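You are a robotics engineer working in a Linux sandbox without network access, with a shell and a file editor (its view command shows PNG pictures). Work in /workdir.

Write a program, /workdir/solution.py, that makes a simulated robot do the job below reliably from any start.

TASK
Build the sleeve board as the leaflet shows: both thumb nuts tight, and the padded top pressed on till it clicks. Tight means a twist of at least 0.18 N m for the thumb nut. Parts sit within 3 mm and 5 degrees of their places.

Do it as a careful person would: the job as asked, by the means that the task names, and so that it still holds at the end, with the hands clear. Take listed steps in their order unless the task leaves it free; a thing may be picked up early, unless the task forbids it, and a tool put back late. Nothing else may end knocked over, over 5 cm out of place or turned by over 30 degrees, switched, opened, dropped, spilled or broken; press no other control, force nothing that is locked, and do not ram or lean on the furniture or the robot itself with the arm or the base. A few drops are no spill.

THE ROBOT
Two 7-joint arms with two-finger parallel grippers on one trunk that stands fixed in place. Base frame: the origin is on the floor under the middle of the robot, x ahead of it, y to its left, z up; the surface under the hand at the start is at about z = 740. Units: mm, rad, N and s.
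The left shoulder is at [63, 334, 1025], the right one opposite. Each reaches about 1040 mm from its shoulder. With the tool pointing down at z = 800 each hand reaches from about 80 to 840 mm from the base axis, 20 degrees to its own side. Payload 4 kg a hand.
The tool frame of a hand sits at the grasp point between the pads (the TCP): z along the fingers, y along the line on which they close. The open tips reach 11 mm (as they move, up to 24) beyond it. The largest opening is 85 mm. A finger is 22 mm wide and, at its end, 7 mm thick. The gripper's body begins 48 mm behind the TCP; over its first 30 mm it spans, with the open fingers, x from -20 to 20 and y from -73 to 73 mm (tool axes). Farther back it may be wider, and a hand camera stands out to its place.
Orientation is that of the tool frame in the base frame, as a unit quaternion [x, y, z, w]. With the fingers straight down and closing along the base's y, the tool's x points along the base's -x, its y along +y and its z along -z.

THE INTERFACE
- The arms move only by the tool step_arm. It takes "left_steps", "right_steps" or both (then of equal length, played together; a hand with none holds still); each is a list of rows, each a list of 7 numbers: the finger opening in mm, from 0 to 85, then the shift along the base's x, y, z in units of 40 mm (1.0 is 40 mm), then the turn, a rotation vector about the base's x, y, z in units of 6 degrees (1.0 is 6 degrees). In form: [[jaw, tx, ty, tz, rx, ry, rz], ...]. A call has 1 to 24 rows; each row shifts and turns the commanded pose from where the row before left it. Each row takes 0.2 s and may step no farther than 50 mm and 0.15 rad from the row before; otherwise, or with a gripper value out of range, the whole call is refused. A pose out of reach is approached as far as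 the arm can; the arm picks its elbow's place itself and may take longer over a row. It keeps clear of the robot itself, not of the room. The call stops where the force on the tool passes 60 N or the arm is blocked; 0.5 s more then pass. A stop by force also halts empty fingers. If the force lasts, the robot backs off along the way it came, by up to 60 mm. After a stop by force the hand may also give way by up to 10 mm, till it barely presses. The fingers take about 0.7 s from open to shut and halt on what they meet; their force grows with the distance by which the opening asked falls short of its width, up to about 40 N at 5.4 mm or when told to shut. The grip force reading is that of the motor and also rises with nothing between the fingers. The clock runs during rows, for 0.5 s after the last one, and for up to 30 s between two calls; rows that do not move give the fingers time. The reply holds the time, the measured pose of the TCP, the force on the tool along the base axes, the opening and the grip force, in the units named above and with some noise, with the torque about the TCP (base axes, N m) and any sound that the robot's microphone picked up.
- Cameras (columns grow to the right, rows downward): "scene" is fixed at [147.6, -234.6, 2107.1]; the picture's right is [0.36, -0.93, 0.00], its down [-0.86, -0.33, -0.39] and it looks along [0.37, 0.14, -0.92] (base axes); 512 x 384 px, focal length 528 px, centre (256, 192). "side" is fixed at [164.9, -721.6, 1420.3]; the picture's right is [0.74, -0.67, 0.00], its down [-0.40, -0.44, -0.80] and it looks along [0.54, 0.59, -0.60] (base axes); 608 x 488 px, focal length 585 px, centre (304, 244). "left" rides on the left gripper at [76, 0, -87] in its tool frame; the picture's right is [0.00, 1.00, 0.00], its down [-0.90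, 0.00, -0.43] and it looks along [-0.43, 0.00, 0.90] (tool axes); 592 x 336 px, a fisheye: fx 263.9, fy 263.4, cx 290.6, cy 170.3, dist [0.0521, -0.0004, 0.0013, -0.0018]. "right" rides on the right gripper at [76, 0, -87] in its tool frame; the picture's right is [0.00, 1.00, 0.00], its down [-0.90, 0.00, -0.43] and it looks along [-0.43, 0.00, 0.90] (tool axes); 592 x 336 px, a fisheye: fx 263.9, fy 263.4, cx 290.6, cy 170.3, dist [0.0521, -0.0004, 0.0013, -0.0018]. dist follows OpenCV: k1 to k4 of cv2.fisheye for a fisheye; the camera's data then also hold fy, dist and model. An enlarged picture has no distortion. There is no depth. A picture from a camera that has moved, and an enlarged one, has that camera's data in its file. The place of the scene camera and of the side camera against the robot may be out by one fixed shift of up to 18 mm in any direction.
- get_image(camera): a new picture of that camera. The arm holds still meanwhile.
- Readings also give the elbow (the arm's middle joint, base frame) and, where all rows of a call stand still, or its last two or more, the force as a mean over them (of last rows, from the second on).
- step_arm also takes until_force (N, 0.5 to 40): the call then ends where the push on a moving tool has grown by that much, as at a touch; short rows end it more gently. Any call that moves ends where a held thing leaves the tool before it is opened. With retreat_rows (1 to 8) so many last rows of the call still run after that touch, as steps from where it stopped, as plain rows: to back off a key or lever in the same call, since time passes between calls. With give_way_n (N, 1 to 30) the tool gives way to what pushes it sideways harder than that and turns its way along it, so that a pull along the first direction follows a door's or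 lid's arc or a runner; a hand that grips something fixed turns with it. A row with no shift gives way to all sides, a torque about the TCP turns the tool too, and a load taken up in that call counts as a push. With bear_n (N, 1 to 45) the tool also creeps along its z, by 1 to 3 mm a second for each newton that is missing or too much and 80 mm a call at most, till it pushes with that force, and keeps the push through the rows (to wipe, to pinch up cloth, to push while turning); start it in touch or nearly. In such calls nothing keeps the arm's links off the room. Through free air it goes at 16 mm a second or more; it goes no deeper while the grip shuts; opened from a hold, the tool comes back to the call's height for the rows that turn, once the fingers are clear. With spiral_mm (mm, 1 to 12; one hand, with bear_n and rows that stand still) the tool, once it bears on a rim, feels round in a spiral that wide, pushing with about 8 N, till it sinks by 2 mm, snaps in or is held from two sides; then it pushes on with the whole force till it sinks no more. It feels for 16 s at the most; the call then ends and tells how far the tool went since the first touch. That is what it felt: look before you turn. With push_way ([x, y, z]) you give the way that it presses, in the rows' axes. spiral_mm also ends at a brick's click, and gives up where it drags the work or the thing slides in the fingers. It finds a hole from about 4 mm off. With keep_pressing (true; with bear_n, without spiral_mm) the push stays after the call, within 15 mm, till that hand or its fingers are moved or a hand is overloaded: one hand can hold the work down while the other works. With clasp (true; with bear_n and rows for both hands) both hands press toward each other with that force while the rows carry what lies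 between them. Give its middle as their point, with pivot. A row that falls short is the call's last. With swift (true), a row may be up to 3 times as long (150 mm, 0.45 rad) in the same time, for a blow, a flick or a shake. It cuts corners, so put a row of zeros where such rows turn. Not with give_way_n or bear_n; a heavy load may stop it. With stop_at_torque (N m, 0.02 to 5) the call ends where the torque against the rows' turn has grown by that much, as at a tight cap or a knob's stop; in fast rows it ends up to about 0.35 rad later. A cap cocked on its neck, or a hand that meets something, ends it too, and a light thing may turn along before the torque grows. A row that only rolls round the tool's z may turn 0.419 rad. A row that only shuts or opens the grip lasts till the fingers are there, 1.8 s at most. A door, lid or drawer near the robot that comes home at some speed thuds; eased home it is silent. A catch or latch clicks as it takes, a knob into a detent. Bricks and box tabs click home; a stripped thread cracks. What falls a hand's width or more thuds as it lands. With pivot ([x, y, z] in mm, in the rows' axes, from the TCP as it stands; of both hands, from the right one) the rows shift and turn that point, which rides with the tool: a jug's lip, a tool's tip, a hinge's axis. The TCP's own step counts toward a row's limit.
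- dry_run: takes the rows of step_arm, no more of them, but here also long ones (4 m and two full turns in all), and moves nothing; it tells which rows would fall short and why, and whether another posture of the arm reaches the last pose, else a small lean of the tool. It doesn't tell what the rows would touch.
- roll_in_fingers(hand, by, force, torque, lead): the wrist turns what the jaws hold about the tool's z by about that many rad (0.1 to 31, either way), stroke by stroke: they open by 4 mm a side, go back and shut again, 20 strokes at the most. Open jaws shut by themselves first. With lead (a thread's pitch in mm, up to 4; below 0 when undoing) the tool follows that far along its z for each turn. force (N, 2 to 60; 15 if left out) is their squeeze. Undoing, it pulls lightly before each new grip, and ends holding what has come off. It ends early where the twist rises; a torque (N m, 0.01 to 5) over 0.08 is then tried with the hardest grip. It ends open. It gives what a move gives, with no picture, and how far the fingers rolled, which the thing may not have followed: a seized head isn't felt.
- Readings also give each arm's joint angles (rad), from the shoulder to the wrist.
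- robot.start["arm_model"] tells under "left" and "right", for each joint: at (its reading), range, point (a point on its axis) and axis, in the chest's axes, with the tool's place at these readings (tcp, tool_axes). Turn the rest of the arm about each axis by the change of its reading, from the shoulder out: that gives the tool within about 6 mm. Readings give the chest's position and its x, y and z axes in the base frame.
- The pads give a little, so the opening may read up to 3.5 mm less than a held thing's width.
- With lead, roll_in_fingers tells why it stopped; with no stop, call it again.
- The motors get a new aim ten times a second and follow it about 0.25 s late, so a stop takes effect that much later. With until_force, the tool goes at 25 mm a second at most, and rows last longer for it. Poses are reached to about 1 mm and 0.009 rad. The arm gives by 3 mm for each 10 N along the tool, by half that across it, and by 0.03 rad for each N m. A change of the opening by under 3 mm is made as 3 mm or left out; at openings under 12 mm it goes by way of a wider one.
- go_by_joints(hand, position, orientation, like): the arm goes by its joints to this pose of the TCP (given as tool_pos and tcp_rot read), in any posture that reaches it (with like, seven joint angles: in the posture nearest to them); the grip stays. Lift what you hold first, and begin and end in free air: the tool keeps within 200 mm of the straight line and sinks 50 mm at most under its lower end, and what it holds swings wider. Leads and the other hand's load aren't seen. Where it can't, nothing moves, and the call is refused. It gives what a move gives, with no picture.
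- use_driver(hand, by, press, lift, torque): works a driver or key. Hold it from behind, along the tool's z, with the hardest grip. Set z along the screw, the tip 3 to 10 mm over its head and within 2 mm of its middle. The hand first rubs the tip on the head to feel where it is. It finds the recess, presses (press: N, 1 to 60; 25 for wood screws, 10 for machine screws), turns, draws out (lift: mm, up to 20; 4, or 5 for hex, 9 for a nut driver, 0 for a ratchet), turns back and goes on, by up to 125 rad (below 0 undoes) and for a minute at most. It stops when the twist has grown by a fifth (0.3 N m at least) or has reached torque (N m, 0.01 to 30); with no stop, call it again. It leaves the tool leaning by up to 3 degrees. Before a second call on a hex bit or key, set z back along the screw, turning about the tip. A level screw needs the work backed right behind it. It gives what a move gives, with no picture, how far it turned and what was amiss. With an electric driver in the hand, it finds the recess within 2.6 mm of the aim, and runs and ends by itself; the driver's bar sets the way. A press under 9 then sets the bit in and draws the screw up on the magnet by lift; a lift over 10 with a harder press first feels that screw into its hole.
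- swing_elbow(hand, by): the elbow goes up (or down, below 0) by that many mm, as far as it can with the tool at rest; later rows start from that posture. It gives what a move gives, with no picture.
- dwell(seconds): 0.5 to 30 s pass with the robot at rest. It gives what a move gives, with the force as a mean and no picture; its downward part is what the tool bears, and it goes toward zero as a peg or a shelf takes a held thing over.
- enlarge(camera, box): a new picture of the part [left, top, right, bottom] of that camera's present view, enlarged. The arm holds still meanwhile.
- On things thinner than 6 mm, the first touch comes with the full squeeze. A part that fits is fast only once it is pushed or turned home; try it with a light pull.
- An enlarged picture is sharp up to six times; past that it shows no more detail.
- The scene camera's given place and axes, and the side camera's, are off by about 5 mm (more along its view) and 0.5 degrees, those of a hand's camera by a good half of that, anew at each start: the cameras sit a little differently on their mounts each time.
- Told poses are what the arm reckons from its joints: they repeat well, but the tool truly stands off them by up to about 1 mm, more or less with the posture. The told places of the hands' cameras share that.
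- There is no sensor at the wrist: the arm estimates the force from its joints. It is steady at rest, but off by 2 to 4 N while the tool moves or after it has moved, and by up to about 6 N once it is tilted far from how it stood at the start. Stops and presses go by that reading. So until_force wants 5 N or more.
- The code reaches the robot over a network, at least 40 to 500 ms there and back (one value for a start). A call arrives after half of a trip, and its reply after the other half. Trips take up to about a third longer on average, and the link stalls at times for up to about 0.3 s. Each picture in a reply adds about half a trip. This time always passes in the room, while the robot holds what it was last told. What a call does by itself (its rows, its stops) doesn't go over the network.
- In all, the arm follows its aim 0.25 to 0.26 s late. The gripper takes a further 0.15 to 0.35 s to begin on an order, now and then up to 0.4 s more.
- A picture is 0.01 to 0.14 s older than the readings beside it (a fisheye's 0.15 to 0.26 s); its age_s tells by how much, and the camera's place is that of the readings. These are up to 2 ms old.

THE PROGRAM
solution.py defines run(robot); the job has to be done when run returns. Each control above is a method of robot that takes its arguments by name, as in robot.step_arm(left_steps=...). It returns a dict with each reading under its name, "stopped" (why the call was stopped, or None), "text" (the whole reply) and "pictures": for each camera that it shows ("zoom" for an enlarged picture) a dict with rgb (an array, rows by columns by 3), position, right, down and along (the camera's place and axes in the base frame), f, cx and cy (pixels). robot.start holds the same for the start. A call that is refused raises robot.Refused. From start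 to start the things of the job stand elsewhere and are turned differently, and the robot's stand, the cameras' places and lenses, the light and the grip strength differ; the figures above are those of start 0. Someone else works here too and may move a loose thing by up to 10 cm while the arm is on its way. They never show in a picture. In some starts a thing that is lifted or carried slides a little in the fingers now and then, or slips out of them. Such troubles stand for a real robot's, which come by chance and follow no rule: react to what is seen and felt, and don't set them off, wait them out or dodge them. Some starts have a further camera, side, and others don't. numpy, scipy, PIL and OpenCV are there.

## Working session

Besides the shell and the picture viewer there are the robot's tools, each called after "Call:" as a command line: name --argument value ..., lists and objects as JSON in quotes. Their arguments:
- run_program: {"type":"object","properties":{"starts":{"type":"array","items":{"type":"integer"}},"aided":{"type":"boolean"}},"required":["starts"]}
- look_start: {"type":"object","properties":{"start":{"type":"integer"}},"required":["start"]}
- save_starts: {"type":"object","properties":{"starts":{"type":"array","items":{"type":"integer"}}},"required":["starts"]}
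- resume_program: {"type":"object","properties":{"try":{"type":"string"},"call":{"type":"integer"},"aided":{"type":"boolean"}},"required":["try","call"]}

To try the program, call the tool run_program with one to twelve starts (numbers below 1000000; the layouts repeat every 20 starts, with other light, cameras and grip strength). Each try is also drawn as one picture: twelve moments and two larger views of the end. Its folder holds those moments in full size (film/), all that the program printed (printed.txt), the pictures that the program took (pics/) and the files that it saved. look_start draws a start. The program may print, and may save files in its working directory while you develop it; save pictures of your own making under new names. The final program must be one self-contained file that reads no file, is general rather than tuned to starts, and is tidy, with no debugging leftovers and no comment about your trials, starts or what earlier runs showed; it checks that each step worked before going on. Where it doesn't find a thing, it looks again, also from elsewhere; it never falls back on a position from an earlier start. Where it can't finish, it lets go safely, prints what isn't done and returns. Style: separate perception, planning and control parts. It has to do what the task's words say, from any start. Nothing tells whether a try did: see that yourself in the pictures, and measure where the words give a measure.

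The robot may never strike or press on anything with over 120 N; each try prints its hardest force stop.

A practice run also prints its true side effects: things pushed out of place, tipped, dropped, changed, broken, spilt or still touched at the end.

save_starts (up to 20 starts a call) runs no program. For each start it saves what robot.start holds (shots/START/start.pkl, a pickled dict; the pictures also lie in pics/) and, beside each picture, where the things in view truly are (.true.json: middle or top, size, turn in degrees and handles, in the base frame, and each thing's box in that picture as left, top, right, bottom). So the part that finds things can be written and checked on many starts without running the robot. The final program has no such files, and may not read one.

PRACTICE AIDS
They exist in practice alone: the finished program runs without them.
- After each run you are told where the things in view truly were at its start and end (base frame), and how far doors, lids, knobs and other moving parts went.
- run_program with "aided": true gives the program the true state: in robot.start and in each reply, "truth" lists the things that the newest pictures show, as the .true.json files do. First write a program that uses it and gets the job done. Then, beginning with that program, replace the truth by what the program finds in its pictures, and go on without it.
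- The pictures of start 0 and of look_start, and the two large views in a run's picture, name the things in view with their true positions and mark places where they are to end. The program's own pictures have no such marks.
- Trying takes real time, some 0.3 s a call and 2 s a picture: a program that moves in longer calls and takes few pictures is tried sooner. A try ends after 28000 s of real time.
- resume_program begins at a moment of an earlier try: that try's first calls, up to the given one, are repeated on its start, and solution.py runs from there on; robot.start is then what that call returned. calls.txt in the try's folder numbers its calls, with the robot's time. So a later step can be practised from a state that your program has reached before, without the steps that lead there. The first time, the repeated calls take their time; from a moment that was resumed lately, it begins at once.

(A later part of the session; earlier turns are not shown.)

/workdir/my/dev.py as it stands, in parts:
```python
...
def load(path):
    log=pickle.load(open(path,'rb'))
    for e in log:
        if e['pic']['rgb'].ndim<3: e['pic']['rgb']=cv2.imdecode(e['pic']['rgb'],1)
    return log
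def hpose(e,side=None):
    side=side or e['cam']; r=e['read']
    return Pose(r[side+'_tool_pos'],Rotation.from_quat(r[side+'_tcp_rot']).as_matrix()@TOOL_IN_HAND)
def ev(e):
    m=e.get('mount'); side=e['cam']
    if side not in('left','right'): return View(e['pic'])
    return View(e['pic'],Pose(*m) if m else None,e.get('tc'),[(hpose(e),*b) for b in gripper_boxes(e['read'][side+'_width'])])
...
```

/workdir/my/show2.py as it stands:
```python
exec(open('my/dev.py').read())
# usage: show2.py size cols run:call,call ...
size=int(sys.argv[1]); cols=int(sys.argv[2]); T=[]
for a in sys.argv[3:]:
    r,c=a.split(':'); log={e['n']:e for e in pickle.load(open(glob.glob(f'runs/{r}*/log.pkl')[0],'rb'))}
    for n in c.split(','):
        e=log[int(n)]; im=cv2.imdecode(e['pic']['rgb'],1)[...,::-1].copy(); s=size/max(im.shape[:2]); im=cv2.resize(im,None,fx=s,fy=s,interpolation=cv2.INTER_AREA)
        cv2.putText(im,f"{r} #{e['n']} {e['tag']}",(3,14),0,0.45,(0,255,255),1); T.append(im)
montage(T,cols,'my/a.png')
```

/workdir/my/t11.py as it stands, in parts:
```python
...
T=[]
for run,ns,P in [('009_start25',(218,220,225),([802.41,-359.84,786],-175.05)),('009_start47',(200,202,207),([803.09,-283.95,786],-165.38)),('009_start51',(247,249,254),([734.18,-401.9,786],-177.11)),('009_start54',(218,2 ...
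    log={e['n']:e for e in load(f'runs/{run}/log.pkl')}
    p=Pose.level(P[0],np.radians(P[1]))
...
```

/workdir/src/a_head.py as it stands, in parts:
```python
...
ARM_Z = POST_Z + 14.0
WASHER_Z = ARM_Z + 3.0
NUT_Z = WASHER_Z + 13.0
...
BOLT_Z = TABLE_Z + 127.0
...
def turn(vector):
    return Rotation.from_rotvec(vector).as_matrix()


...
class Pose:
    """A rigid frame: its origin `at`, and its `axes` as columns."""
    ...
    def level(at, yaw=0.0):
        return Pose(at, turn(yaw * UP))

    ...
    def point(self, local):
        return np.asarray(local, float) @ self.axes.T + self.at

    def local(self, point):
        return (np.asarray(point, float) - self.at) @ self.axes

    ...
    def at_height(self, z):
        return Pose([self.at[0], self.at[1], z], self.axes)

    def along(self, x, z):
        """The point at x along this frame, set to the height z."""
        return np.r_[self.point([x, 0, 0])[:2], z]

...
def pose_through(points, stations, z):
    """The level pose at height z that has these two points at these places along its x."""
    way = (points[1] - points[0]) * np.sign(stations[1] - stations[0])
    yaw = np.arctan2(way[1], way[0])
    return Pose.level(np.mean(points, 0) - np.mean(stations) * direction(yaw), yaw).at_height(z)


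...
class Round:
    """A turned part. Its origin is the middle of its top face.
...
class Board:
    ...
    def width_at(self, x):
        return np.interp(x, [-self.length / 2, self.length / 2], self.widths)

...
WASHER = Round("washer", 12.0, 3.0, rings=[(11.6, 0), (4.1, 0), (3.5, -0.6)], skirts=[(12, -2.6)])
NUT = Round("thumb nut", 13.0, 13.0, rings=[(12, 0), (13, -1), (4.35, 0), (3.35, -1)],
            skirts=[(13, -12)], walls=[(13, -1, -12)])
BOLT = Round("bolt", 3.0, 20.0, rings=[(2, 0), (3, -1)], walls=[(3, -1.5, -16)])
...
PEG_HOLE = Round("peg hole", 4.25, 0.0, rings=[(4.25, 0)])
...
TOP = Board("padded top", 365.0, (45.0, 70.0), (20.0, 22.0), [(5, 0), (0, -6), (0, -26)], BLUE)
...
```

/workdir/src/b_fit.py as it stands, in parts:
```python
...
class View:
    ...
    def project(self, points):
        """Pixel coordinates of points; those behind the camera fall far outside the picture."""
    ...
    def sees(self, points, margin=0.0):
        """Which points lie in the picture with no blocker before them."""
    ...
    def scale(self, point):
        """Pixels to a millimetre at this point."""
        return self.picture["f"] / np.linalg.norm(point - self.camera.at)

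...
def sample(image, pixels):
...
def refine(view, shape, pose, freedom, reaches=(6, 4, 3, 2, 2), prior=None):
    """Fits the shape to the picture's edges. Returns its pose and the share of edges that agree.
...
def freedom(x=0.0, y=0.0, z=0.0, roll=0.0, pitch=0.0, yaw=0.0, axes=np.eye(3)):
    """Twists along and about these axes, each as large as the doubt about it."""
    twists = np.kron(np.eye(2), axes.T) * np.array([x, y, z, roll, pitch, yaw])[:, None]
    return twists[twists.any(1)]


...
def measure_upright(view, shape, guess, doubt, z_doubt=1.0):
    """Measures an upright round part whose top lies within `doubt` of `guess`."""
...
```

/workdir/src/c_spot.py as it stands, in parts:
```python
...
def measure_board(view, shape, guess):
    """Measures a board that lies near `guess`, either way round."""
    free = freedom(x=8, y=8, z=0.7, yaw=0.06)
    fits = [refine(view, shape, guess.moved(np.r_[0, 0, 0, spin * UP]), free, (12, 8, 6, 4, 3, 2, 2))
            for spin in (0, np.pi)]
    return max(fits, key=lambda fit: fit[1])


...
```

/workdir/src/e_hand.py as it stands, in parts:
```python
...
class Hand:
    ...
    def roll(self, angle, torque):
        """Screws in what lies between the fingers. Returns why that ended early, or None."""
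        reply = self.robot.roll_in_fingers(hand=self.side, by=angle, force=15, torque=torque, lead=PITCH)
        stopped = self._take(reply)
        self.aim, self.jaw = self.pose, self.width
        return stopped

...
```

```bash
cd /workdir
cat > my/t13.py <<'E'
exec(open('my/dev.py').read())
log=[e for e in load('runs/011_start23/log.pkl') if e['cam']=='right' and e['pic'].get('model')!='fisheye']
arm=Pose.level([578.5,-80,ARM_Z],np.radians(-169.3))
TIP=Round('tip',3,1,rings=[(2,0)])
marks=[(NUT,arm.along(17.5,NUT_Z)),(TIP,arm.along(17.5,BOLT_Z)),(TIP,arm.along(132.5,BOLT_Z)),(BOLT,arm.along(132.5,BOLT_Z)),(WASHER,arm.along(132.5,WASHER_Z)),(PEG_HOLE,arm.along(74.5,ARM_Z)),(PEG_HOLE,arm.along(-117.5,ARM_Z))]
m0=[e['mount'] for e in load('runs/009_start23/log.pkl') if e['cam']=='right' and e['mount']][0]
mount=Pose(*m0); print('old',mount.at,Rotation.from_matrix(mount.axes).as_rotvec()*1e3)
S=[];tags=[]
for e in log:
    e['mount']=(mount.at,mount.axes); v=ev(e)
    for k,(sh,p) in enumerate(marks):
        if not v.sees(p[None],30)[0] or v.scale(p)<2.2: continue
        f,q=measure_upright(v,sh,p,2.0 if sh is TIP else 4.0,0.3)
        if q>0.45: S.append((v.told,k,v.camera.local(f.at))); tags.append((e['n'],k,round(q,2),f.at[:2]))
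rays=np.array([s/np.linalg.norm(s) for _,_,s in S]); P=np.array([p for _,p in marks])
def mis(x):
    m=Pose(x[:3],turn(x[3:6])); M=x[6:].reshape(-1,3)
    return np.cross(np.array([(t@m).local(M[k]) for t,k,_ in S]),rays)
x=least_squares(lambda x:np.r_[mis(x).ravel()/0.15,x[:3]/6,x[3:6]/.006,(x[14]-867)/0.05],np.r_[np.zeros(6),P.ravel()],loss='soft_l1',x_scale='jac').x
print(x[:3],x[3:6]*1e3); M=x[6:].reshape(-1,3); print(M)
A=pose_through([M[1],M[2]],(17.5,132.5),ARM_Z); print(A.local(M),np.degrees(A.yaw),A.at)
for t,m in sorted(zip(tags,np.linalg.norm(mis(x),axis=1)),key=lambda a:a[0][1]): print(t[:3],t[3]-M[t[1],:2],round(m,2))
pickle.dump((x[:3],turn(x[3:6]),A.at,A.axes),open('my/m23.pkl','wb'))
E
python3 my/t13.py
```

```text
old [5.282 1.322 3.153] [ 1.452 -0.152 -0.778]
[4.738 0.923 3.97 ] [-1.198  1.963  2.306]
[[ 562.24   -82.756  864.981]
 [ 562.221  -82.666  867.089]
 [ 449.258 -103.692  867.001]
 [ 449.279 -103.688  866.928]
 [ 449.831 -103.846  851.958]
 [ 505.734  -93.395  848.955]
 [ 694.395  -57.99   849.295]]
[[  17.546    0.092   16.481]
 [  17.548   -0.      18.589]
 [ 132.452    0.      18.501]
 [ 132.43    -0.      18.428]
 [ 131.916    0.256    3.458]
 [  75.044    0.211    0.455]
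 [-116.909   -0.073    0.795]] -169.45590460209377 [579.473 -79.455 848.5  ]
(15, 0, 0.92) [ 0.576 -0.143] 0.07
(18, 0, 0.88) [0.039 0.361] 0.12
(21, 0, 0.91) [-0.049  0.173] 0.06
(24, 0, 0.93) [ 0.563 -0.344] 0.06
(27, 0, 0.91) [0.05  0.019] 0.24
(30, 0, 0.86) [0.53  0.217] 0.1
(33, 0, 0.84) [0.279 0.127] 0.24
(38, 0, 0.95) [ 0.494 -0.364] 0.02
(15, 1, 1.0) [ 0.578 -0.276] 0.14
(18, 1, 1.0) [0.058 0.331] 0.1
(21, 1, 1.0) [-0.074  0.093] 0.13
(24, 1, 1.0) [ 0.567 -0.455] 0.14
(27, 1, 1.0) [ 0.019 -0.13 ] 0.21
(30, 1, 0.96) [0.532 0.252] 0.14
(33, 1, 0.86) [-3.591  1.319] 3.1
(38, 1, 1.0) [ 0.538 -0.512] 0.04
(15, 2, 1.0) [ 0.469 -0.671] 0.17
(24, 2, 1.0) [ 0.396 -0.529] 0.22
(27, 2, 1.0) [-0.327 -0.407] 0.09
(30, 2, 1.0) [-0.112 -0.078] 0.22
(33, 2, 1.0) [-0.435 -0.142] 0.2
(40, 2, 1.0) [ 0.571 -0.819] 0.05
(48, 2, 1.0) [0.582 0.109] 0.15
(50, 2, 1.0) [0.101 0.127] 0.16
(52, 2, 1.0) [0.169 0.443] 0.28
(15, 3, 0.95) [ 0.532 -0.714] 0.21
(24, 3, 0.99) [ 0.376 -0.441] 0.13
(27, 3, 0.99) [-0.375 -0.378] 0.17
(30, 3, 0.92) [-0.126 -0.074] 0.18
(33, 3, 0.98) [-0.446 -0.119] 0.2
(40, 3, 0.92) [ 0.706 -0.881] 0.04
(48, 3, 0.94) [0.553 0.1  ] 0.16
(50, 3, 0.92) [0.136 0.109] 0.14
(52, 3, 0.87) [0.16  0.425] 0.31
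(15, 4, 0.82) [ 0.35  -0.555] 0.11
(18, 4, 0.93) [-0.385 -0.153] 0.17
(24, 4, 0.91) [ 0.107 -0.691] 0.19
(27, 4, 0.92) [-0.579 -0.436] 0.08
(30, 4, 0.83) [-0.178 -0.14 ] 0.24
(33, 4, 0.84) [-0.462 -0.198] 0.19
(40, 4, 0.82) [ 0.381 -0.7  ] 0.09
(48, 4, 0.81) [0.617 0.161] 0.19
(50, 4, 0.62) [-0.263 -0.008] 0.43
(52, 4, 0.85) [0.273 0.46 ] 0.28
(15, 5, 1.0) [ 0.431 -0.336] 0.06
(18, 5, 0.97) [-0.254  0.205] 0.18
(21, 5, 1.0) [-0.475  0.065] 0.11
(24, 5, 1.0) [ 0.29  -0.541] 0.11
(27, 5, 1.0) [-0.401 -0.237] 0.21
(30, 5, 1.0) [ 0.193 -0.055] 0.11
(33, 5, 1.0) [-0.101 -0.055] 0.23
(38, 5, 1.0) [ 0.409 -0.577] 0.07
(16, 6, 1.0) [1.6   0.553] 0.03
(19, 6, 0.88) [1.914 1.392] 0.09
(31, 6, 1.0) [1.132 0.471] 0.14
(39, 6, 1.0) [1.034 0.264] 0.03
(42, 6, 1.0) [-0.23   0.655] 0.69
(44, 6, 1.0) [ 0.036 -0.037] 0.21
(46, 6, 0.91) [-0.174  0.199] 0.05
```

```bash
cd /workdir && grep "pic right" runs/011_start23/trace.txt | awk '{printf "%s ",$1}'; python3 my/show2.py 480 3 011_start23:59,61,63,65,67,69
```

```text
#14 #15 #16 #18 #19 #21 #22 #24 #25 #27 #28 #30 #31 #33 #34 #37 #38 #39 #40 #42 #44 #46 #48 #50 #52 #54 #55 #56 #57 #59 #61 #63 #65 #67 #69 #73 #74 #76 
```

View /workdir/my/a.png

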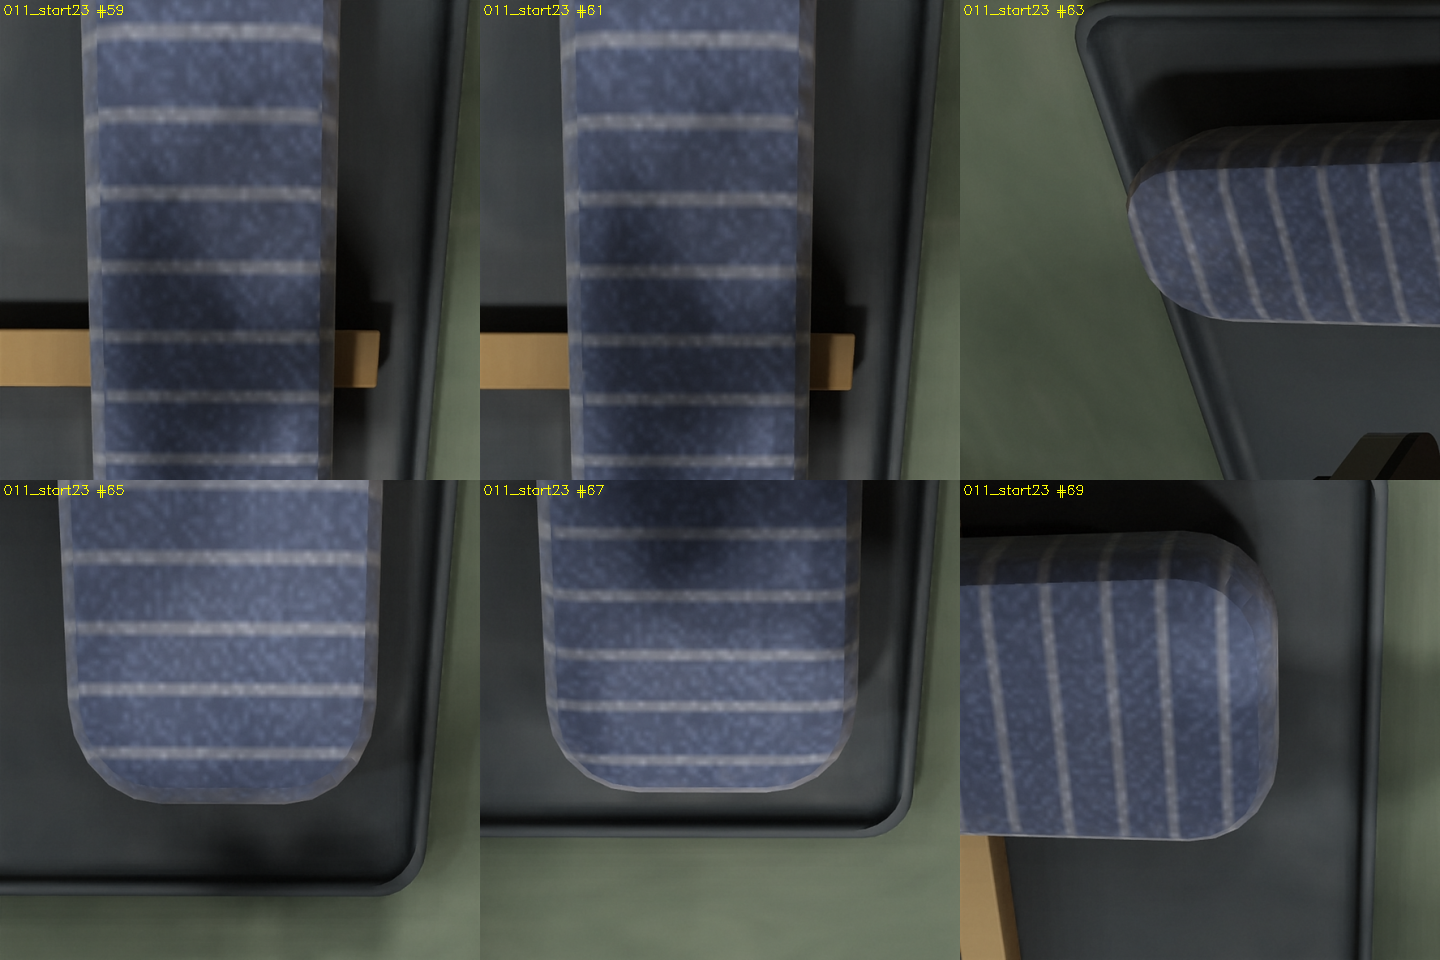

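```bash
cd /workdir
cat > my/t14.py <<'E'
exec(open('my/dev.py').read())
L={e['n']:e for e in load('runs/011_start23/log.pkl')}; m=pickle.load(open('my/m23.pkl','rb'))
for e in L.values(): e['mount']=m[:2]
top,q=measure_board(ev(L[54]),TOP,Pose.level([743,-392,786],np.radians(176))); print(top.at,np.degrees(top.yaw),q); top=top.at_height(786)
V=[(ev(L[n]),top,xr) for n,xr in((55,(-60,60)),(59,(-140,-70)),(65,(115,155)),(63,(-155,-120)),(69,(120,155)))]
for run,n in(('009_start51',262),('009_start47',215)):
    e=[e for e in load(f'runs/{run}/log.pkl') if e['n']==n][0]; v=ev(e); p=hpose(e)@Pose(*e['held'])
    p,q=refine(v,TOP,p,freedom(y=1,yaw=0.01,axes=p.axes)); V.append((v,p,(-75,-10)))
rows=[]
for v,p,xr in V:
    x=np.arange(*xr,0.5); o=np.arange(-10,5,0.025); eye=p.local(v.camera.at); pair=[]
    for sg in(1,-1):
        P=np.stack([x[:,None]+0*o,sg*(TOP.width_at(x)[:,None]/2+o),0*x[:,None]+0*o],-1)
        im=sample(v.rgb,v.project(p.point(P))).mean(0)
        sl=(TOP.width_at(x.mean())/2-sg*eye[1])/eye[2]
        g=np.linalg.norm(np.gradient(cv2.GaussianBlur(np.log(im+15)[None],(0,0),3)[0],axis=0),axis=1)
        pk=[(round(o[i],2),round(g[i]*40,2)) for i in range(1,len(g)-1) if g[i]>g[i-1] and g[i]>=g[i+1] and g[i]*40>0.1]
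        print('slope %.2f'%sl,' '.join('%.2f(%.1f)'%a for a in pk))
        t=np.clip(np.tile(im[None],(70,1,1))*1.7,0,255).astype(np.uint8)[...,::-1].copy()
        t[:8,::40]=(0,0,255); t[:20,400]=(0,255,255); cv2.putText(t,'%.2f'%sl,(3,40),0,0.6,(0,255,255),1); pair.append(t)
    rows.append(np.hstack(pair))
cv2.imwrite('my/a.png',np.vstack(rows))
E
python3 my/t14.py
```

```text
[ 743.957 -390.842  785.296] 176.34681861210655 0.645320197044335
slope -0.24 -2.95(0.9) 1.40(0.2) 1.85(0.1) 2.38(0.2) 3.63(0.4) 4.83(0.2)
slope 0.41 -4.67(0.7) -3.95(0.2) -3.17(2.0) -2.62(0.3)
slope 0.10 -2.65(1.0) 0.08(0.2) 0.48(4.0) 0.80(0.3) 4.43(0.3)
slope 0.14 -4.75(0.7) -2.30(0.2) -1.97(2.8) -1.65(0.1)
slope 0.13 -3.32(1.2) -0.50(3.4) -0.17(0.2) 4.60(0.2)
slope 0.19 -5.65(0.1) -4.95(0.7) -3.02(0.4) -2.55(4.4) -2.25(0.3)
slope -0.32 -3.17(0.2) -2.60(1.9) -1.97(0.2) -1.12(0.1) 0.73(0.1) 1.33(0.2) 1.60(0.2) 4.28(0.2) 4.50(0.2)
slope 0.55 -7.72(0.1) -4.60(1.2) -3.70(3.4) -3.32(0.5)
slope -0.29 -3.72(0.2) -3.17(2.3) -2.65(0.2) 0.30(0.1) 0.93(0.2) 3.90(0.2)
slope 0.61 -5.42(0.2) -4.95(1.5) -4.32(4.6) -3.97(0.6)
slope 0.32 -2.92(0.3) -2.35(0.1) -1.47(0.2) -0.97(2.8) -0.60(0.2) 4.75(0.3)
slope 0.34 -4.02(0.1) -3.65(1.1) -2.22(0.1) -1.85(1.0)
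slope 0.26 -2.47(0.4) -1.17(0.1) -0.70(0.3) -0.30(1.3) 0.10(0.1) 0.75(0.1) 1.85(0.1)
slope 0.31 -3.60(0.8) -2.10(0.2) -1.70(1.4) -1.32(0.2)
```

View /workdir/my/a.png

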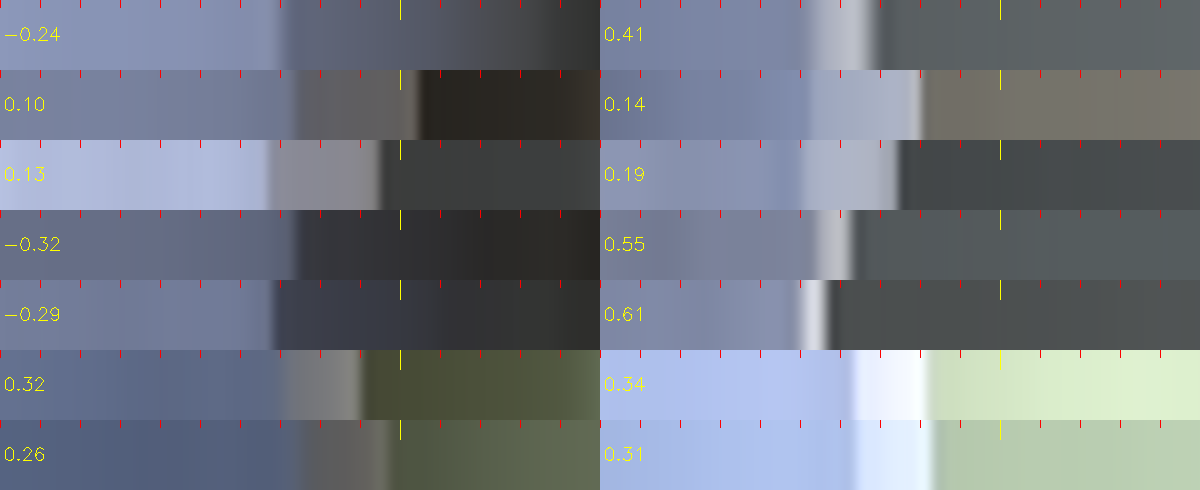

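```bash
cd /workdir && wc -l src/* && cat src/a_head.py src/b_fit.py
```

```text
  218 src/a_head.py
  216 src/b_fit.py
  134 src/c_spot.py
  116 src/d_plan.py
  246 src/e_hand.py
  334 src/f_job.py
 1264 total
"""Builds the sleeve board: posts, arm, washers, thumb nuts and padded top, in the leaflet's order.

The file has four parts: geometry (frames and the shapes of the parts), perception (finding and
measuring parts in pictures), planning (reach, grips and free room) and control (the hands and
the steps of the job). Lengths are in mm and angles in rad.
"""
import itertools
from contextlib import suppress
from functools import partial

import cv2
import numpy as np
from scipy.optimize import least_squares
from scipy.spatial.transform import Rotation

# ======================================================================================
# Geometry
# ======================================================================================

UP = np.array([0.0, 0.0, 1.0])

TABLE_Z = 740.0
TRAY_Z = TABLE_Z + 6.0
PIN_Z = TABLE_Z + 14.0          # the washers lie on pins
BATTEN_Z = TABLE_Z + 20.0       # the long parts lie on battens
BASE_Z = TABLE_Z + 18.0
POST_Z = BASE_Z + 76.5
ARM_Z = POST_Z + 14.0
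WASHER_Z = ARM_Z + 3.0
NUT_Z = WASHER_Z + 13.0
TOP_Z = ARM_Z + 26.0
BOLT_Z = TABLE_Z + 127.0

BOLTS_ON_BASE = (15.0, 130.0)   # along each board, from its middle towards its wide end
BOLT_HOLES = (17.5, 132.5)
PEG_HOLES = (74.5, -117.5)
PEG_LENGTH = 10.0
CLEAR_Z = TOP_Z + 12.0          # what is carried above this height clears all on the table
PITCH = 1.0


def wrap(angle):
    return (angle + np.pi) % (2 * np.pi) - np.pi


def direction(yaw):
    return np.array([np.cos(yaw), np.sin(yaw), 0.0])


def turn(vector):
    return Rotation.from_rotvec(vector).as_matrix()


def turn_between(first, second):
    """The rotation vector that takes the axes `first` to the axes `second`."""
    return Rotation.from_matrix(second @ first.T).as_rotvec()


class Pose:
    """A rigid frame: its origin `at`, and its `axes` as columns."""

    def __init__(self, at, axes=None):
        self.at = np.array(at, float)
        self.axes = np.eye(3) if axes is None else np.array(axes, float)

    @staticmethod
    def level(at, yaw=0.0):
        return Pose(at, turn(yaw * UP))

    def __matmul__(self, other):
        return Pose(self.point(other.at), self.axes @ other.axes)

    def inverse(self):
        return Pose(-self.axes.T @ self.at, self.axes.T)

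    def point(self, local):
        return np.asarray(local, float) @ self.axes.T + self.at

    def local(self, point):
        return (np.asarray(point, float) - self.at) @ self.axes

    def shifted(self, shift):
        return Pose(self.at + shift, self.axes)

    def at_height(self, z):
        return Pose([self.at[0], self.at[1], z], self.axes)

    def along(self, x, z):
        """The point at x along this frame, set to the height z."""
        return np.r_[self.point([x, 0, 0])[:2], z]

    def moved(self, twist):
        """Shifted by twist[:3] and turned about its origin by twist[3:]."""
        return Pose(self.at + twist[:3], turn(twist[3:]) @ self.axes)

    @property
    def yaw(self):
        return np.arctan2(self.axes[1, 0], self.axes[0, 0])

    @property
    def tilt(self):
        return np.arccos(np.clip(self.axes[2, 2], -1, 1))


def pose_through(points, stations, z):
    """The level pose at height z that has these two points at these places along its x."""
    way = (points[1] - points[0]) * np.sign(stations[1] - stations[0])
    yaw = np.arctan2(way[1], way[0])
    return Pose.level(np.mean(points, 0) - np.mean(stations) * direction(yaw), yaw).at_height(z)


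def ring(radius, z, count, x=0.0):
    """Points and tangents of a level circle."""
    angle = np.linspace(0, 2 * np.pi, count, endpoint=False)
    cos, sin = np.cos(angle), np.sin(angle)
    return np.c_[x + radius * cos, radius * sin, np.full(count, z)], np.c_[-sin, cos, 0 * cos]


class Round:
    """A turned part. Its origin is the middle of its top face.

    `rings` are the (radius, z) of edges that are seen all round from above, `skirts` those of
    which only the near half is seen, and `walls` the (radius, z, z) of its cylinders.
    """
    tint = None

    def __init__(self, name, radius, height, rings, skirts=(), walls=()):
        self.name, self.radius, self.height = name, radius, height
        self.rings, self.skirts, self.walls = rings, skirts, walls

    def edges(self, eye):
        """Points and tangents of the edges seen from `eye`, and which are the tinted outline."""
        parts = [ring(r, z, int(24 + 2 * r)) for r, z in self.rings]
        for r, z in self.skirts:
            points, tangents = ring(r, z, int(24 + 2 * r))
            near = points[:, :2] @ eye[:2] > r * r
            parts.append((points[near], tangents[near]))
        distance, bearing = np.hypot(eye[0], eye[1]), np.arctan2(eye[1], eye[0])
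        for r, upper, lower in self.walls:
            if distance > 1.5 * r:
                z = np.arange(upper, lower, -max(1.0, (upper - lower) / 14))
                for side in (-1, 1):
                    foot = r * direction(bearing + side * np.arccos(r / distance))
                    parts.append((foot + np.outer(z, UP), np.tile(UP, (len(z), 1))))
        points, tangents = (np.vstack(column) for column in zip(*parts))
        return points, tangents, np.zeros(len(points), bool)


class Board:
    """A long part with rounded corners. Its origin is the middle of its top face, x to its wide end.

    `profile` lists the (inset, z) of its side from top to bottom, `holes` their (x, radius),
    and `tint` weighs the log colours so that the board stands out from what is round it.
    """

    def __init__(self, name, length, widths, corners, profile, tint, holes=()):
        self.name, self.length, self.widths, self.holes = name, length, widths, holes
        self.profile, self.tint = np.array(profile, float), np.array(tint, np.float32)
        self.height = -self.profile[-1, 1]
        self.outline, self.normals = self._trace(corners)

    def width_at(self, x):
        return np.interp(x, [-self.length / 2, self.length / 2], self.widths)

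    def outside(self, pose, points):
        """How far points lie outside the board at this pose, seen from above; below zero inside."""
        x, y = np.moveaxis(pose.local(points)[..., :2], -1, 0)
        return np.maximum(np.abs(x) - self.length / 2, np.abs(y) - self.width_at(x) / 2)

    def _trace(self, corners, spacing=4.0):
        taper = np.arctan((self.widths[1] - self.widths[0]) / 2 / self.length)
        narrow, wide = corners
        x_narrow, x_wide = narrow - self.length / 2, self.length / 2 - wide
        y_narrow, y_wide = self.width_at(x_narrow) / 2 - narrow, self.width_at(x_wide) / 2 - wide
        side = np.pi / 2 + taper
        arcs = [(x_wide, y_wide, wide, 0, side), (x_narrow, y_narrow, narrow, side, np.pi),
                (x_narrow, -y_narrow, narrow, np.pi, 2 * np.pi - side),
                (x_wide, -y_wide, wide, -side, 0)]
        knots = []
        for x, y, r, start, end in arcs + arcs[:1]:
            knots += [(x + r * np.cos(a), y + r * np.sin(a), np.cos(a), np.sin(a))
                      for a in np.linspace(start, end, 24)]
        knots = np.array(knots[:4 * 24 + 1])
        run = np.r_[0, np.cumsum(np.linalg.norm(np.diff(knots[:, :2], axis=0), axis=1))]
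        even = np.column_stack([np.interp(np.arange(0, run[-1], spacing), run, k) for k in knots.T])
        return even[:, :2], even[:, 2:]

    def edges(self, eye):
        """Points and tangents of the edges seen from `eye`, and which are the tinted outline."""
        outward = ((self.outline - eye[:2]) * self.normals).sum(1)
        slope = (outward[:, None] - self.profile[:, 0]) / (eye[2] - self.profile[:, 1])
        inset, z = self.profile[slope.argmax(1)].T
        parts = [(np.c_[self.outline - inset[:, None] * self.normals, z],
                  np.c_[-self.normals[:, 1], self.normals[:, 0], 0 * z])]
        parts += [ring(r, 0.0, 20, x) for x, r in self.holes]
        points, tangents = (np.vstack(column) for column in zip(*parts))
        return points, tangents, np.arange(len(points)) < len(z)


WOODEN = (1.0, -1.0, 0.0)
BLUE = (-0.8, 0.0, 0.8)

POST = Round("post", 18.0, 75.0, rings=[(17.2, 0), (18, -0.8), (5.6, 0), (3.6, -2)],
             skirts=[(18, -12), (18, -74.2)], walls=[(18, -1, -12), (18, -64, -74)])
WASHER = Round("washer", 12.0, 3.0, rings=[(11.6, 0), (4.1, 0), (3.5, -0.6)], skirts=[(12, -2.6)])
NUT = Round("thumb nut", 13.0, 13.0, rings=[(12, 0), (13, -1), (4.35, 0), (3.35, -1)],
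            skirts=[(13, -12)], walls=[(13, -1, -12)])
BOLT = Round("bolt", 3.0, 20.0, rings=[(2, 0), (3, -1)], walls=[(3, -1.5, -16)])
BOLT_HOLE = Round("bolt hole", 3.55, 0.0, rings=[(3.55, 0)])
PEG_HOLE = Round("peg hole", 4.25, 0.0, rings=[(4.25, 0)])
BASE = Board("base", 340.0, (110.0, 110.0), (20.0, 20.0), [(1, 0), (0, -1), (0, -18)], WOODEN)
ARM = Board("arm", 365.0, (45.0, 70.0), (20.0, 22.0), [(1, 0), (0, -1), (0, -14)], WOODEN,
            holes=[(x, BOLT_HOLE.radius) for x in BOLT_HOLES] + [(x, PEG_HOLE.radius) for x in PEG_HOLES])
TOP = Board("padded top", 365.0, (45.0, 70.0), (20.0, 22.0), [(5, 0), (0, -6), (0, -26)], BLUE)

LYING_Z = {POST: TRAY_Z + POST.height, WASHER: PIN_Z + WASHER.height, NUT: TRAY_Z + NUT.height,
           ARM: BATTEN_Z + ARM.height, TOP: BATTEN_Z + TOP.height}
SEATED_Z = {POST: POST_Z, ARM: ARM_Z, WASHER: WASHER_Z, NUT: NUT_Z, TOP: TOP_Z}

# ======================================================================================
# Perception
# ======================================================================================


class View:
    """A picture with its camera.

    `mount` is how the camera truly sits against its told place, `table_colour` the hue that the
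    table has in this camera, and `blockers` are (pose, low, high) boxes that stand in the way.
    """

    def __init__(self, picture, mount=None, table_colour=None, blockers=()):
        self.picture, self.blockers = picture, list(blockers)
        self.told = Pose(picture["position"],
                         np.column_stack([picture[k] for k in ("right", "down", "along")]))
        self.camera = self.told if mount is None else self.told @ mount
        self.rgb = np.asarray(picture["rgb"], np.float32)
        self.log = np.log(self.rgb + 15.0)
        self.table_colour = table_colour
        self._tensors = {}

    def project(self, points):
        """Pixel coordinates of points; those behind the camera fall far outside the picture."""
        lens, local = self.picture, self.camera.local(points)
        if lens.get("model") == "fisheye":
            off = np.hypot(local[..., 0], local[..., 1]) + 1e-9
            angle = np.arctan2(off, local[..., 2])
            bent = angle * np.polyval(np.r_[lens["dist"][::-1], 1.0], angle ** 2)
            flat = local[..., :2] * (bent / off)[..., None]
            flat[angle > 1.1] = 99.0
        else:
            flat = local[..., :2] / np.maximum(local[..., 2:], 1e-3)
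        return flat * (lens["f"], lens.get("fy", lens["f"])) + (lens["cx"] - 0.5, lens["cy"] - 0.5)

    def inside(self, pixels, margin=0.0):
        rows, columns = self.rgb.shape[:2]
        return ((pixels >= margin) & (pixels <= np.array([columns, rows]) - 1 - margin)).all(-1)

    def sees(self, points, margin=0.0):
        """Which points lie in the picture with no blocker before them."""
        seen = self.inside(self.project(points), margin)
        for pose, low, high in self.blockers:
            eye = pose.local(self.camera.at)
            ray = pose.local(points) - eye + 1e-9
            first, second = (low - eye) / ray, (high - eye) / ray
            enter, leave = np.minimum(first, second).max(-1), np.maximum(first, second).min(-1)
            seen &= ~((enter < leave) & (leave > 0) & (enter < 1))
        return seen

    def scale(self, point):
        """Pixels to a millimetre at this point."""
        return self.picture["f"] / np.linalg.norm(point - self.camera.at)

    def hues(self, points):
        """Redness (red over green), warmth (green over blue) and lightness, against the table's."""
        red, green, blue = np.moveaxis(sample(self.log, self.project(points)), -1, 0)
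        hues = np.stack([red - green, green - blue, (red + green + blue) / 3], -1)
        if self.table_colour is None:
            table = level_grid([550, 0, TABLE_Z], (250, 500), 10).reshape(-1, 3)
            self.table_colour = np.zeros(3)
            found = self.hues(table[self.sees(table)])
            self.table_colour = np.median(found[found[:, 0] < np.percentile(found[:, 0], 50)], 0)
        return hues - self.table_colour

    def tensor(self, blur):
        """The colour gradient's tensor (xx, xy, yy) at every pixel."""
        if blur not in self._tensors:
            self._tensors[blur] = gradient_tensor(self.log, blur)
        return self._tensors[blur]


def sample(image, pixels):
    shape = pixels.shape[:-1]
    flat = np.clip(pixels, -1e4, 1e4).astype(np.float32).reshape(-1, 2)
    count, width = len(flat), 1024
    flat = np.pad(flat, ((0, -count % width), (0, 0))).reshape(-1, width, 2)
    values = cv2.remap(image, flat, None, cv2.INTER_LINEAR, borderMode=cv2.BORDER_REPLICATE)
    return values.reshape(flat.shape[0] * width, -1)[:count].reshape(shape + image.shape[2:])


def gradient_tensor(image, blur):
    """Scaled so that a sharp step of height h gives about h squared across it."""
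    smooth = cv2.GaussianBlur(image, (0, 0), blur)
    gx, gy = (cv2.Sobel(smooth, -1, 1 - k, k, scale=2.5 * np.hypot(blur, 1.0) / 8) for k in (0, 1))
    return np.dstack([(gx * gx).mean(2), (gx * gy).mean(2), (gy * gy).mean(2)])


def edge_pixels(view, shape, pose):
    """The shape's edges at this pose: points, their pixels and image normals, and outline flags."""
    points, tangents, outline = shape.edges(pose.local(view.camera.at))
    points, tangents = pose.point(points), tangents @ pose.axes.T
    pixels = view.project(points)
    along = view.project(points + 0.1 * tangents) - pixels
    along /= np.linalg.norm(along, axis=1, keepdims=True) + 1e-12
    return points, pixels, np.c_[-along[:, 1], along[:, 0]], outline


def search(view, shape, pose, shifts, blur, keep=1):
    """The best of the shifted poses, by how well the shape's edges lie on the picture's."""
    points, _, normals, _ = edge_pixels(view, shape, pose)
    pixels = view.project(points + shifts[:, None])
    xx, xy, yy = np.moveaxis(sample(view.tensor(blur), pixels), -1, 0)
    across = xx * normals[:, 0] ** 2 + 2 * xy * normals.prod(1) + yy * normals[:, 1] ** 2
    contrast = np.maximum(2 * across - xx - yy, 0) ** 0.5
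    score = (contrast / (contrast + 0.12) * view.inside(pixels)).mean(1)
    best = []
    for _ in range(keep):
        best.append(shifts[score.argmax()])
        score[np.linalg.norm(shifts - best[-1], axis=1) < 1.5] = -1
    return [pose.shifted(shift) for shift in best]


def nearest_edges(view, shape, pixels, normals, outline, reach):
    """For each edge point: how far along its normal the picture's edge lies, and its contrast."""
    step = 0.5
    offsets = np.arange(-reach - 3, reach + 3 + step, step)
    sideways = np.c_[normals[:, 1], -normals[:, 0]]
    line = pixels[:, None] + offsets[:, None] * normals[:, None]
    colour = np.mean([sample(view.rgb, line + k * sideways[:, None]) for k in (-1.5, 0, 1.5)], 0)
    rise = (colour[:, 4:] - colour[:, :-4])[:, 4:-4]
    level = (colour[:, 12:] + colour[:, :-12]).mean(2) / 2 + 15.0
    slope = np.sqrt((rise ** 2).mean(2))
    contrast = slope / level
    if shape.tint is not None:
        tint = np.log(colour + 15.0) @ shape.tint
        drop = tint[:, :-12] - tint[:, 12:]
        contrast = np.where(outline[:, None], contrast * np.clip(drop / 0.05 - 0.4, 0, 1), contrast)
    offsets = offsets[6:-6]
    before, here, after = slope[:, :-2], slope[:, 1:-1], slope[:, 2:]
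    peak = (here >= before) & (here > after)
    contrast = contrast[:, 1:-1] * peak
    merit = contrast / (contrast + 0.15) * np.exp(-(offsets[1:-1] / reach) ** 2)
    rows, best = np.arange(len(pixels)), merit.argmax(1)
    bend = np.minimum(before + after - 2 * here, -1e-6)[rows, best]
    fine = np.clip((before - after)[rows, best] / (2 * bend), -1, 1)
    return offsets[1:-1][best] + step * fine, contrast[rows, best]


def refine(view, shape, pose, freedom, reaches=(6, 4, 3, 2, 2), prior=None):
    """Fits the shape to the picture's edges. Returns its pose and the share of edges that agree.

    Each row of `freedom` is a twist by which the pose may well differ from `prior`.
    """
    prior = prior or pose
    amounts = np.linalg.lstsq(
        freedom.T, np.r_[pose.at - prior.at, turn_between(prior.axes, pose.axes)], rcond=None)[0]
    for reach in tuple(reaches) + (None,):
        pose = prior.moved(amounts @ freedom)
        points, pixels, normals, outline = edge_pixels(view, shape, pose)
        seen = view.sees(points, 4)
        if seen.sum() < 15:
            return pose, 0.0
        points, pixels, normals, outline = points[seen], pixels[seen], normals[seen], outline[seen]
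        gaps, contrast = nearest_edges(view, shape, pixels, normals, outline, reach or 2)
        if reach is None:
            return pose, float(np.mean((np.abs(gaps) < 1.2) & (contrast > 0.04)))
        nudged = [points + 1e-2 * (t[:3] + np.cross(t[3:], points - pose.at)) for t in freedom]
        slopes = np.column_stack([((view.project(p) - pixels) * normals).sum(1) for p in nudged]) * 1e2
        change = np.zeros(len(freedom))
        for tolerance in (reach, reach / 2, reach / 4):
            weights = contrast ** 2 / (contrast ** 2 + 0.08 ** 2)
            weights = weights / (1 + ((gaps - slopes @ change) / tolerance) ** 2) ** 2
            change = np.linalg.solve(slopes.T * weights @ slopes + np.eye(len(freedom)),
                                     slopes.T * weights @ gaps - amounts)
        amounts = amounts + change


def freedom(x=0.0, y=0.0, z=0.0, roll=0.0, pitch=0.0, yaw=0.0, axes=np.eye(3)):
    """Twists along and about these axes, each as large as the doubt about it."""
    twists = np.kron(np.eye(2), axes.T) * np.array([x, y, z, roll, pitch, yaw])[:, None]
    return twists[twists.any(1)]


def grid(step, first, second):
    """Shifts that fill the parallelogram spanned by plus and minus two vectors."""
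    spans = [np.linspace(-1, 1, 2 * int(np.linalg.norm(v) / step) + 1)[:, None] * v
             for v in (np.asarray(first, float), np.asarray(second, float))]
    return (spans[0][:, None] + spans[1]).reshape(-1, 3)


def measure_upright(view, shape, guess, doubt, z_doubt=1.0):
    """Measures an upright round part whose top lies within `doubt` of `guess`."""
    blur = 1.5 if doubt * view.scale(guess) < 60 else 2.5
    shifts = grid(1.2 * blur / view.scale(guess), [doubt, 0, 0], [0, doubt, 0])
    free = freedom(x=doubt, y=doubt, z=z_doubt)
    fits = [refine(view, shape, start, free) for start in search(view, shape, Pose(guess), shifts, blur, 2)]
    return max(fits, key=lambda fit: fit[1])


def solve_mount(sightings, heights):
    """How a hand camera sits, from marks of known height seen from several sides.

    A sighting is (told camera pose, mark number, the mark in the camera's frame).
    Returns the mount, the marks' places and the miss of each sighting in mm.
    """
    def mount_of(x):
        return Pose(x[:3], turn(x[3:6]))

    def misses(x):
        marks = x[7:].reshape(-1, 3)
        found = np.array([(told @ mount_of(x)).local(marks[k]) for told, k, _ in sightings])
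        return np.cross(found, rays)

    def residuals(x):
        return np.r_[misses(x).ravel() / 0.15, x[:3] / 3.0, x[3:6] / 0.006, x[6] / 0.5,
                     (x[9::3] - heights - x[6]) / 0.3]

    rays = np.array([seen / np.linalg.norm(seen) for _, _, seen in sightings])
    places = np.zeros((len(heights), 3))
    for told, k, seen in sightings:
        places[k] = told.point(seen)
    x = least_squares(residuals, np.r_[np.zeros(7), places.ravel()], loss="soft_l1", x_scale="jac").x
    return mount_of(x), x[7:].reshape(-1, 3), np.linalg.norm(misses(x), axis=1)
```

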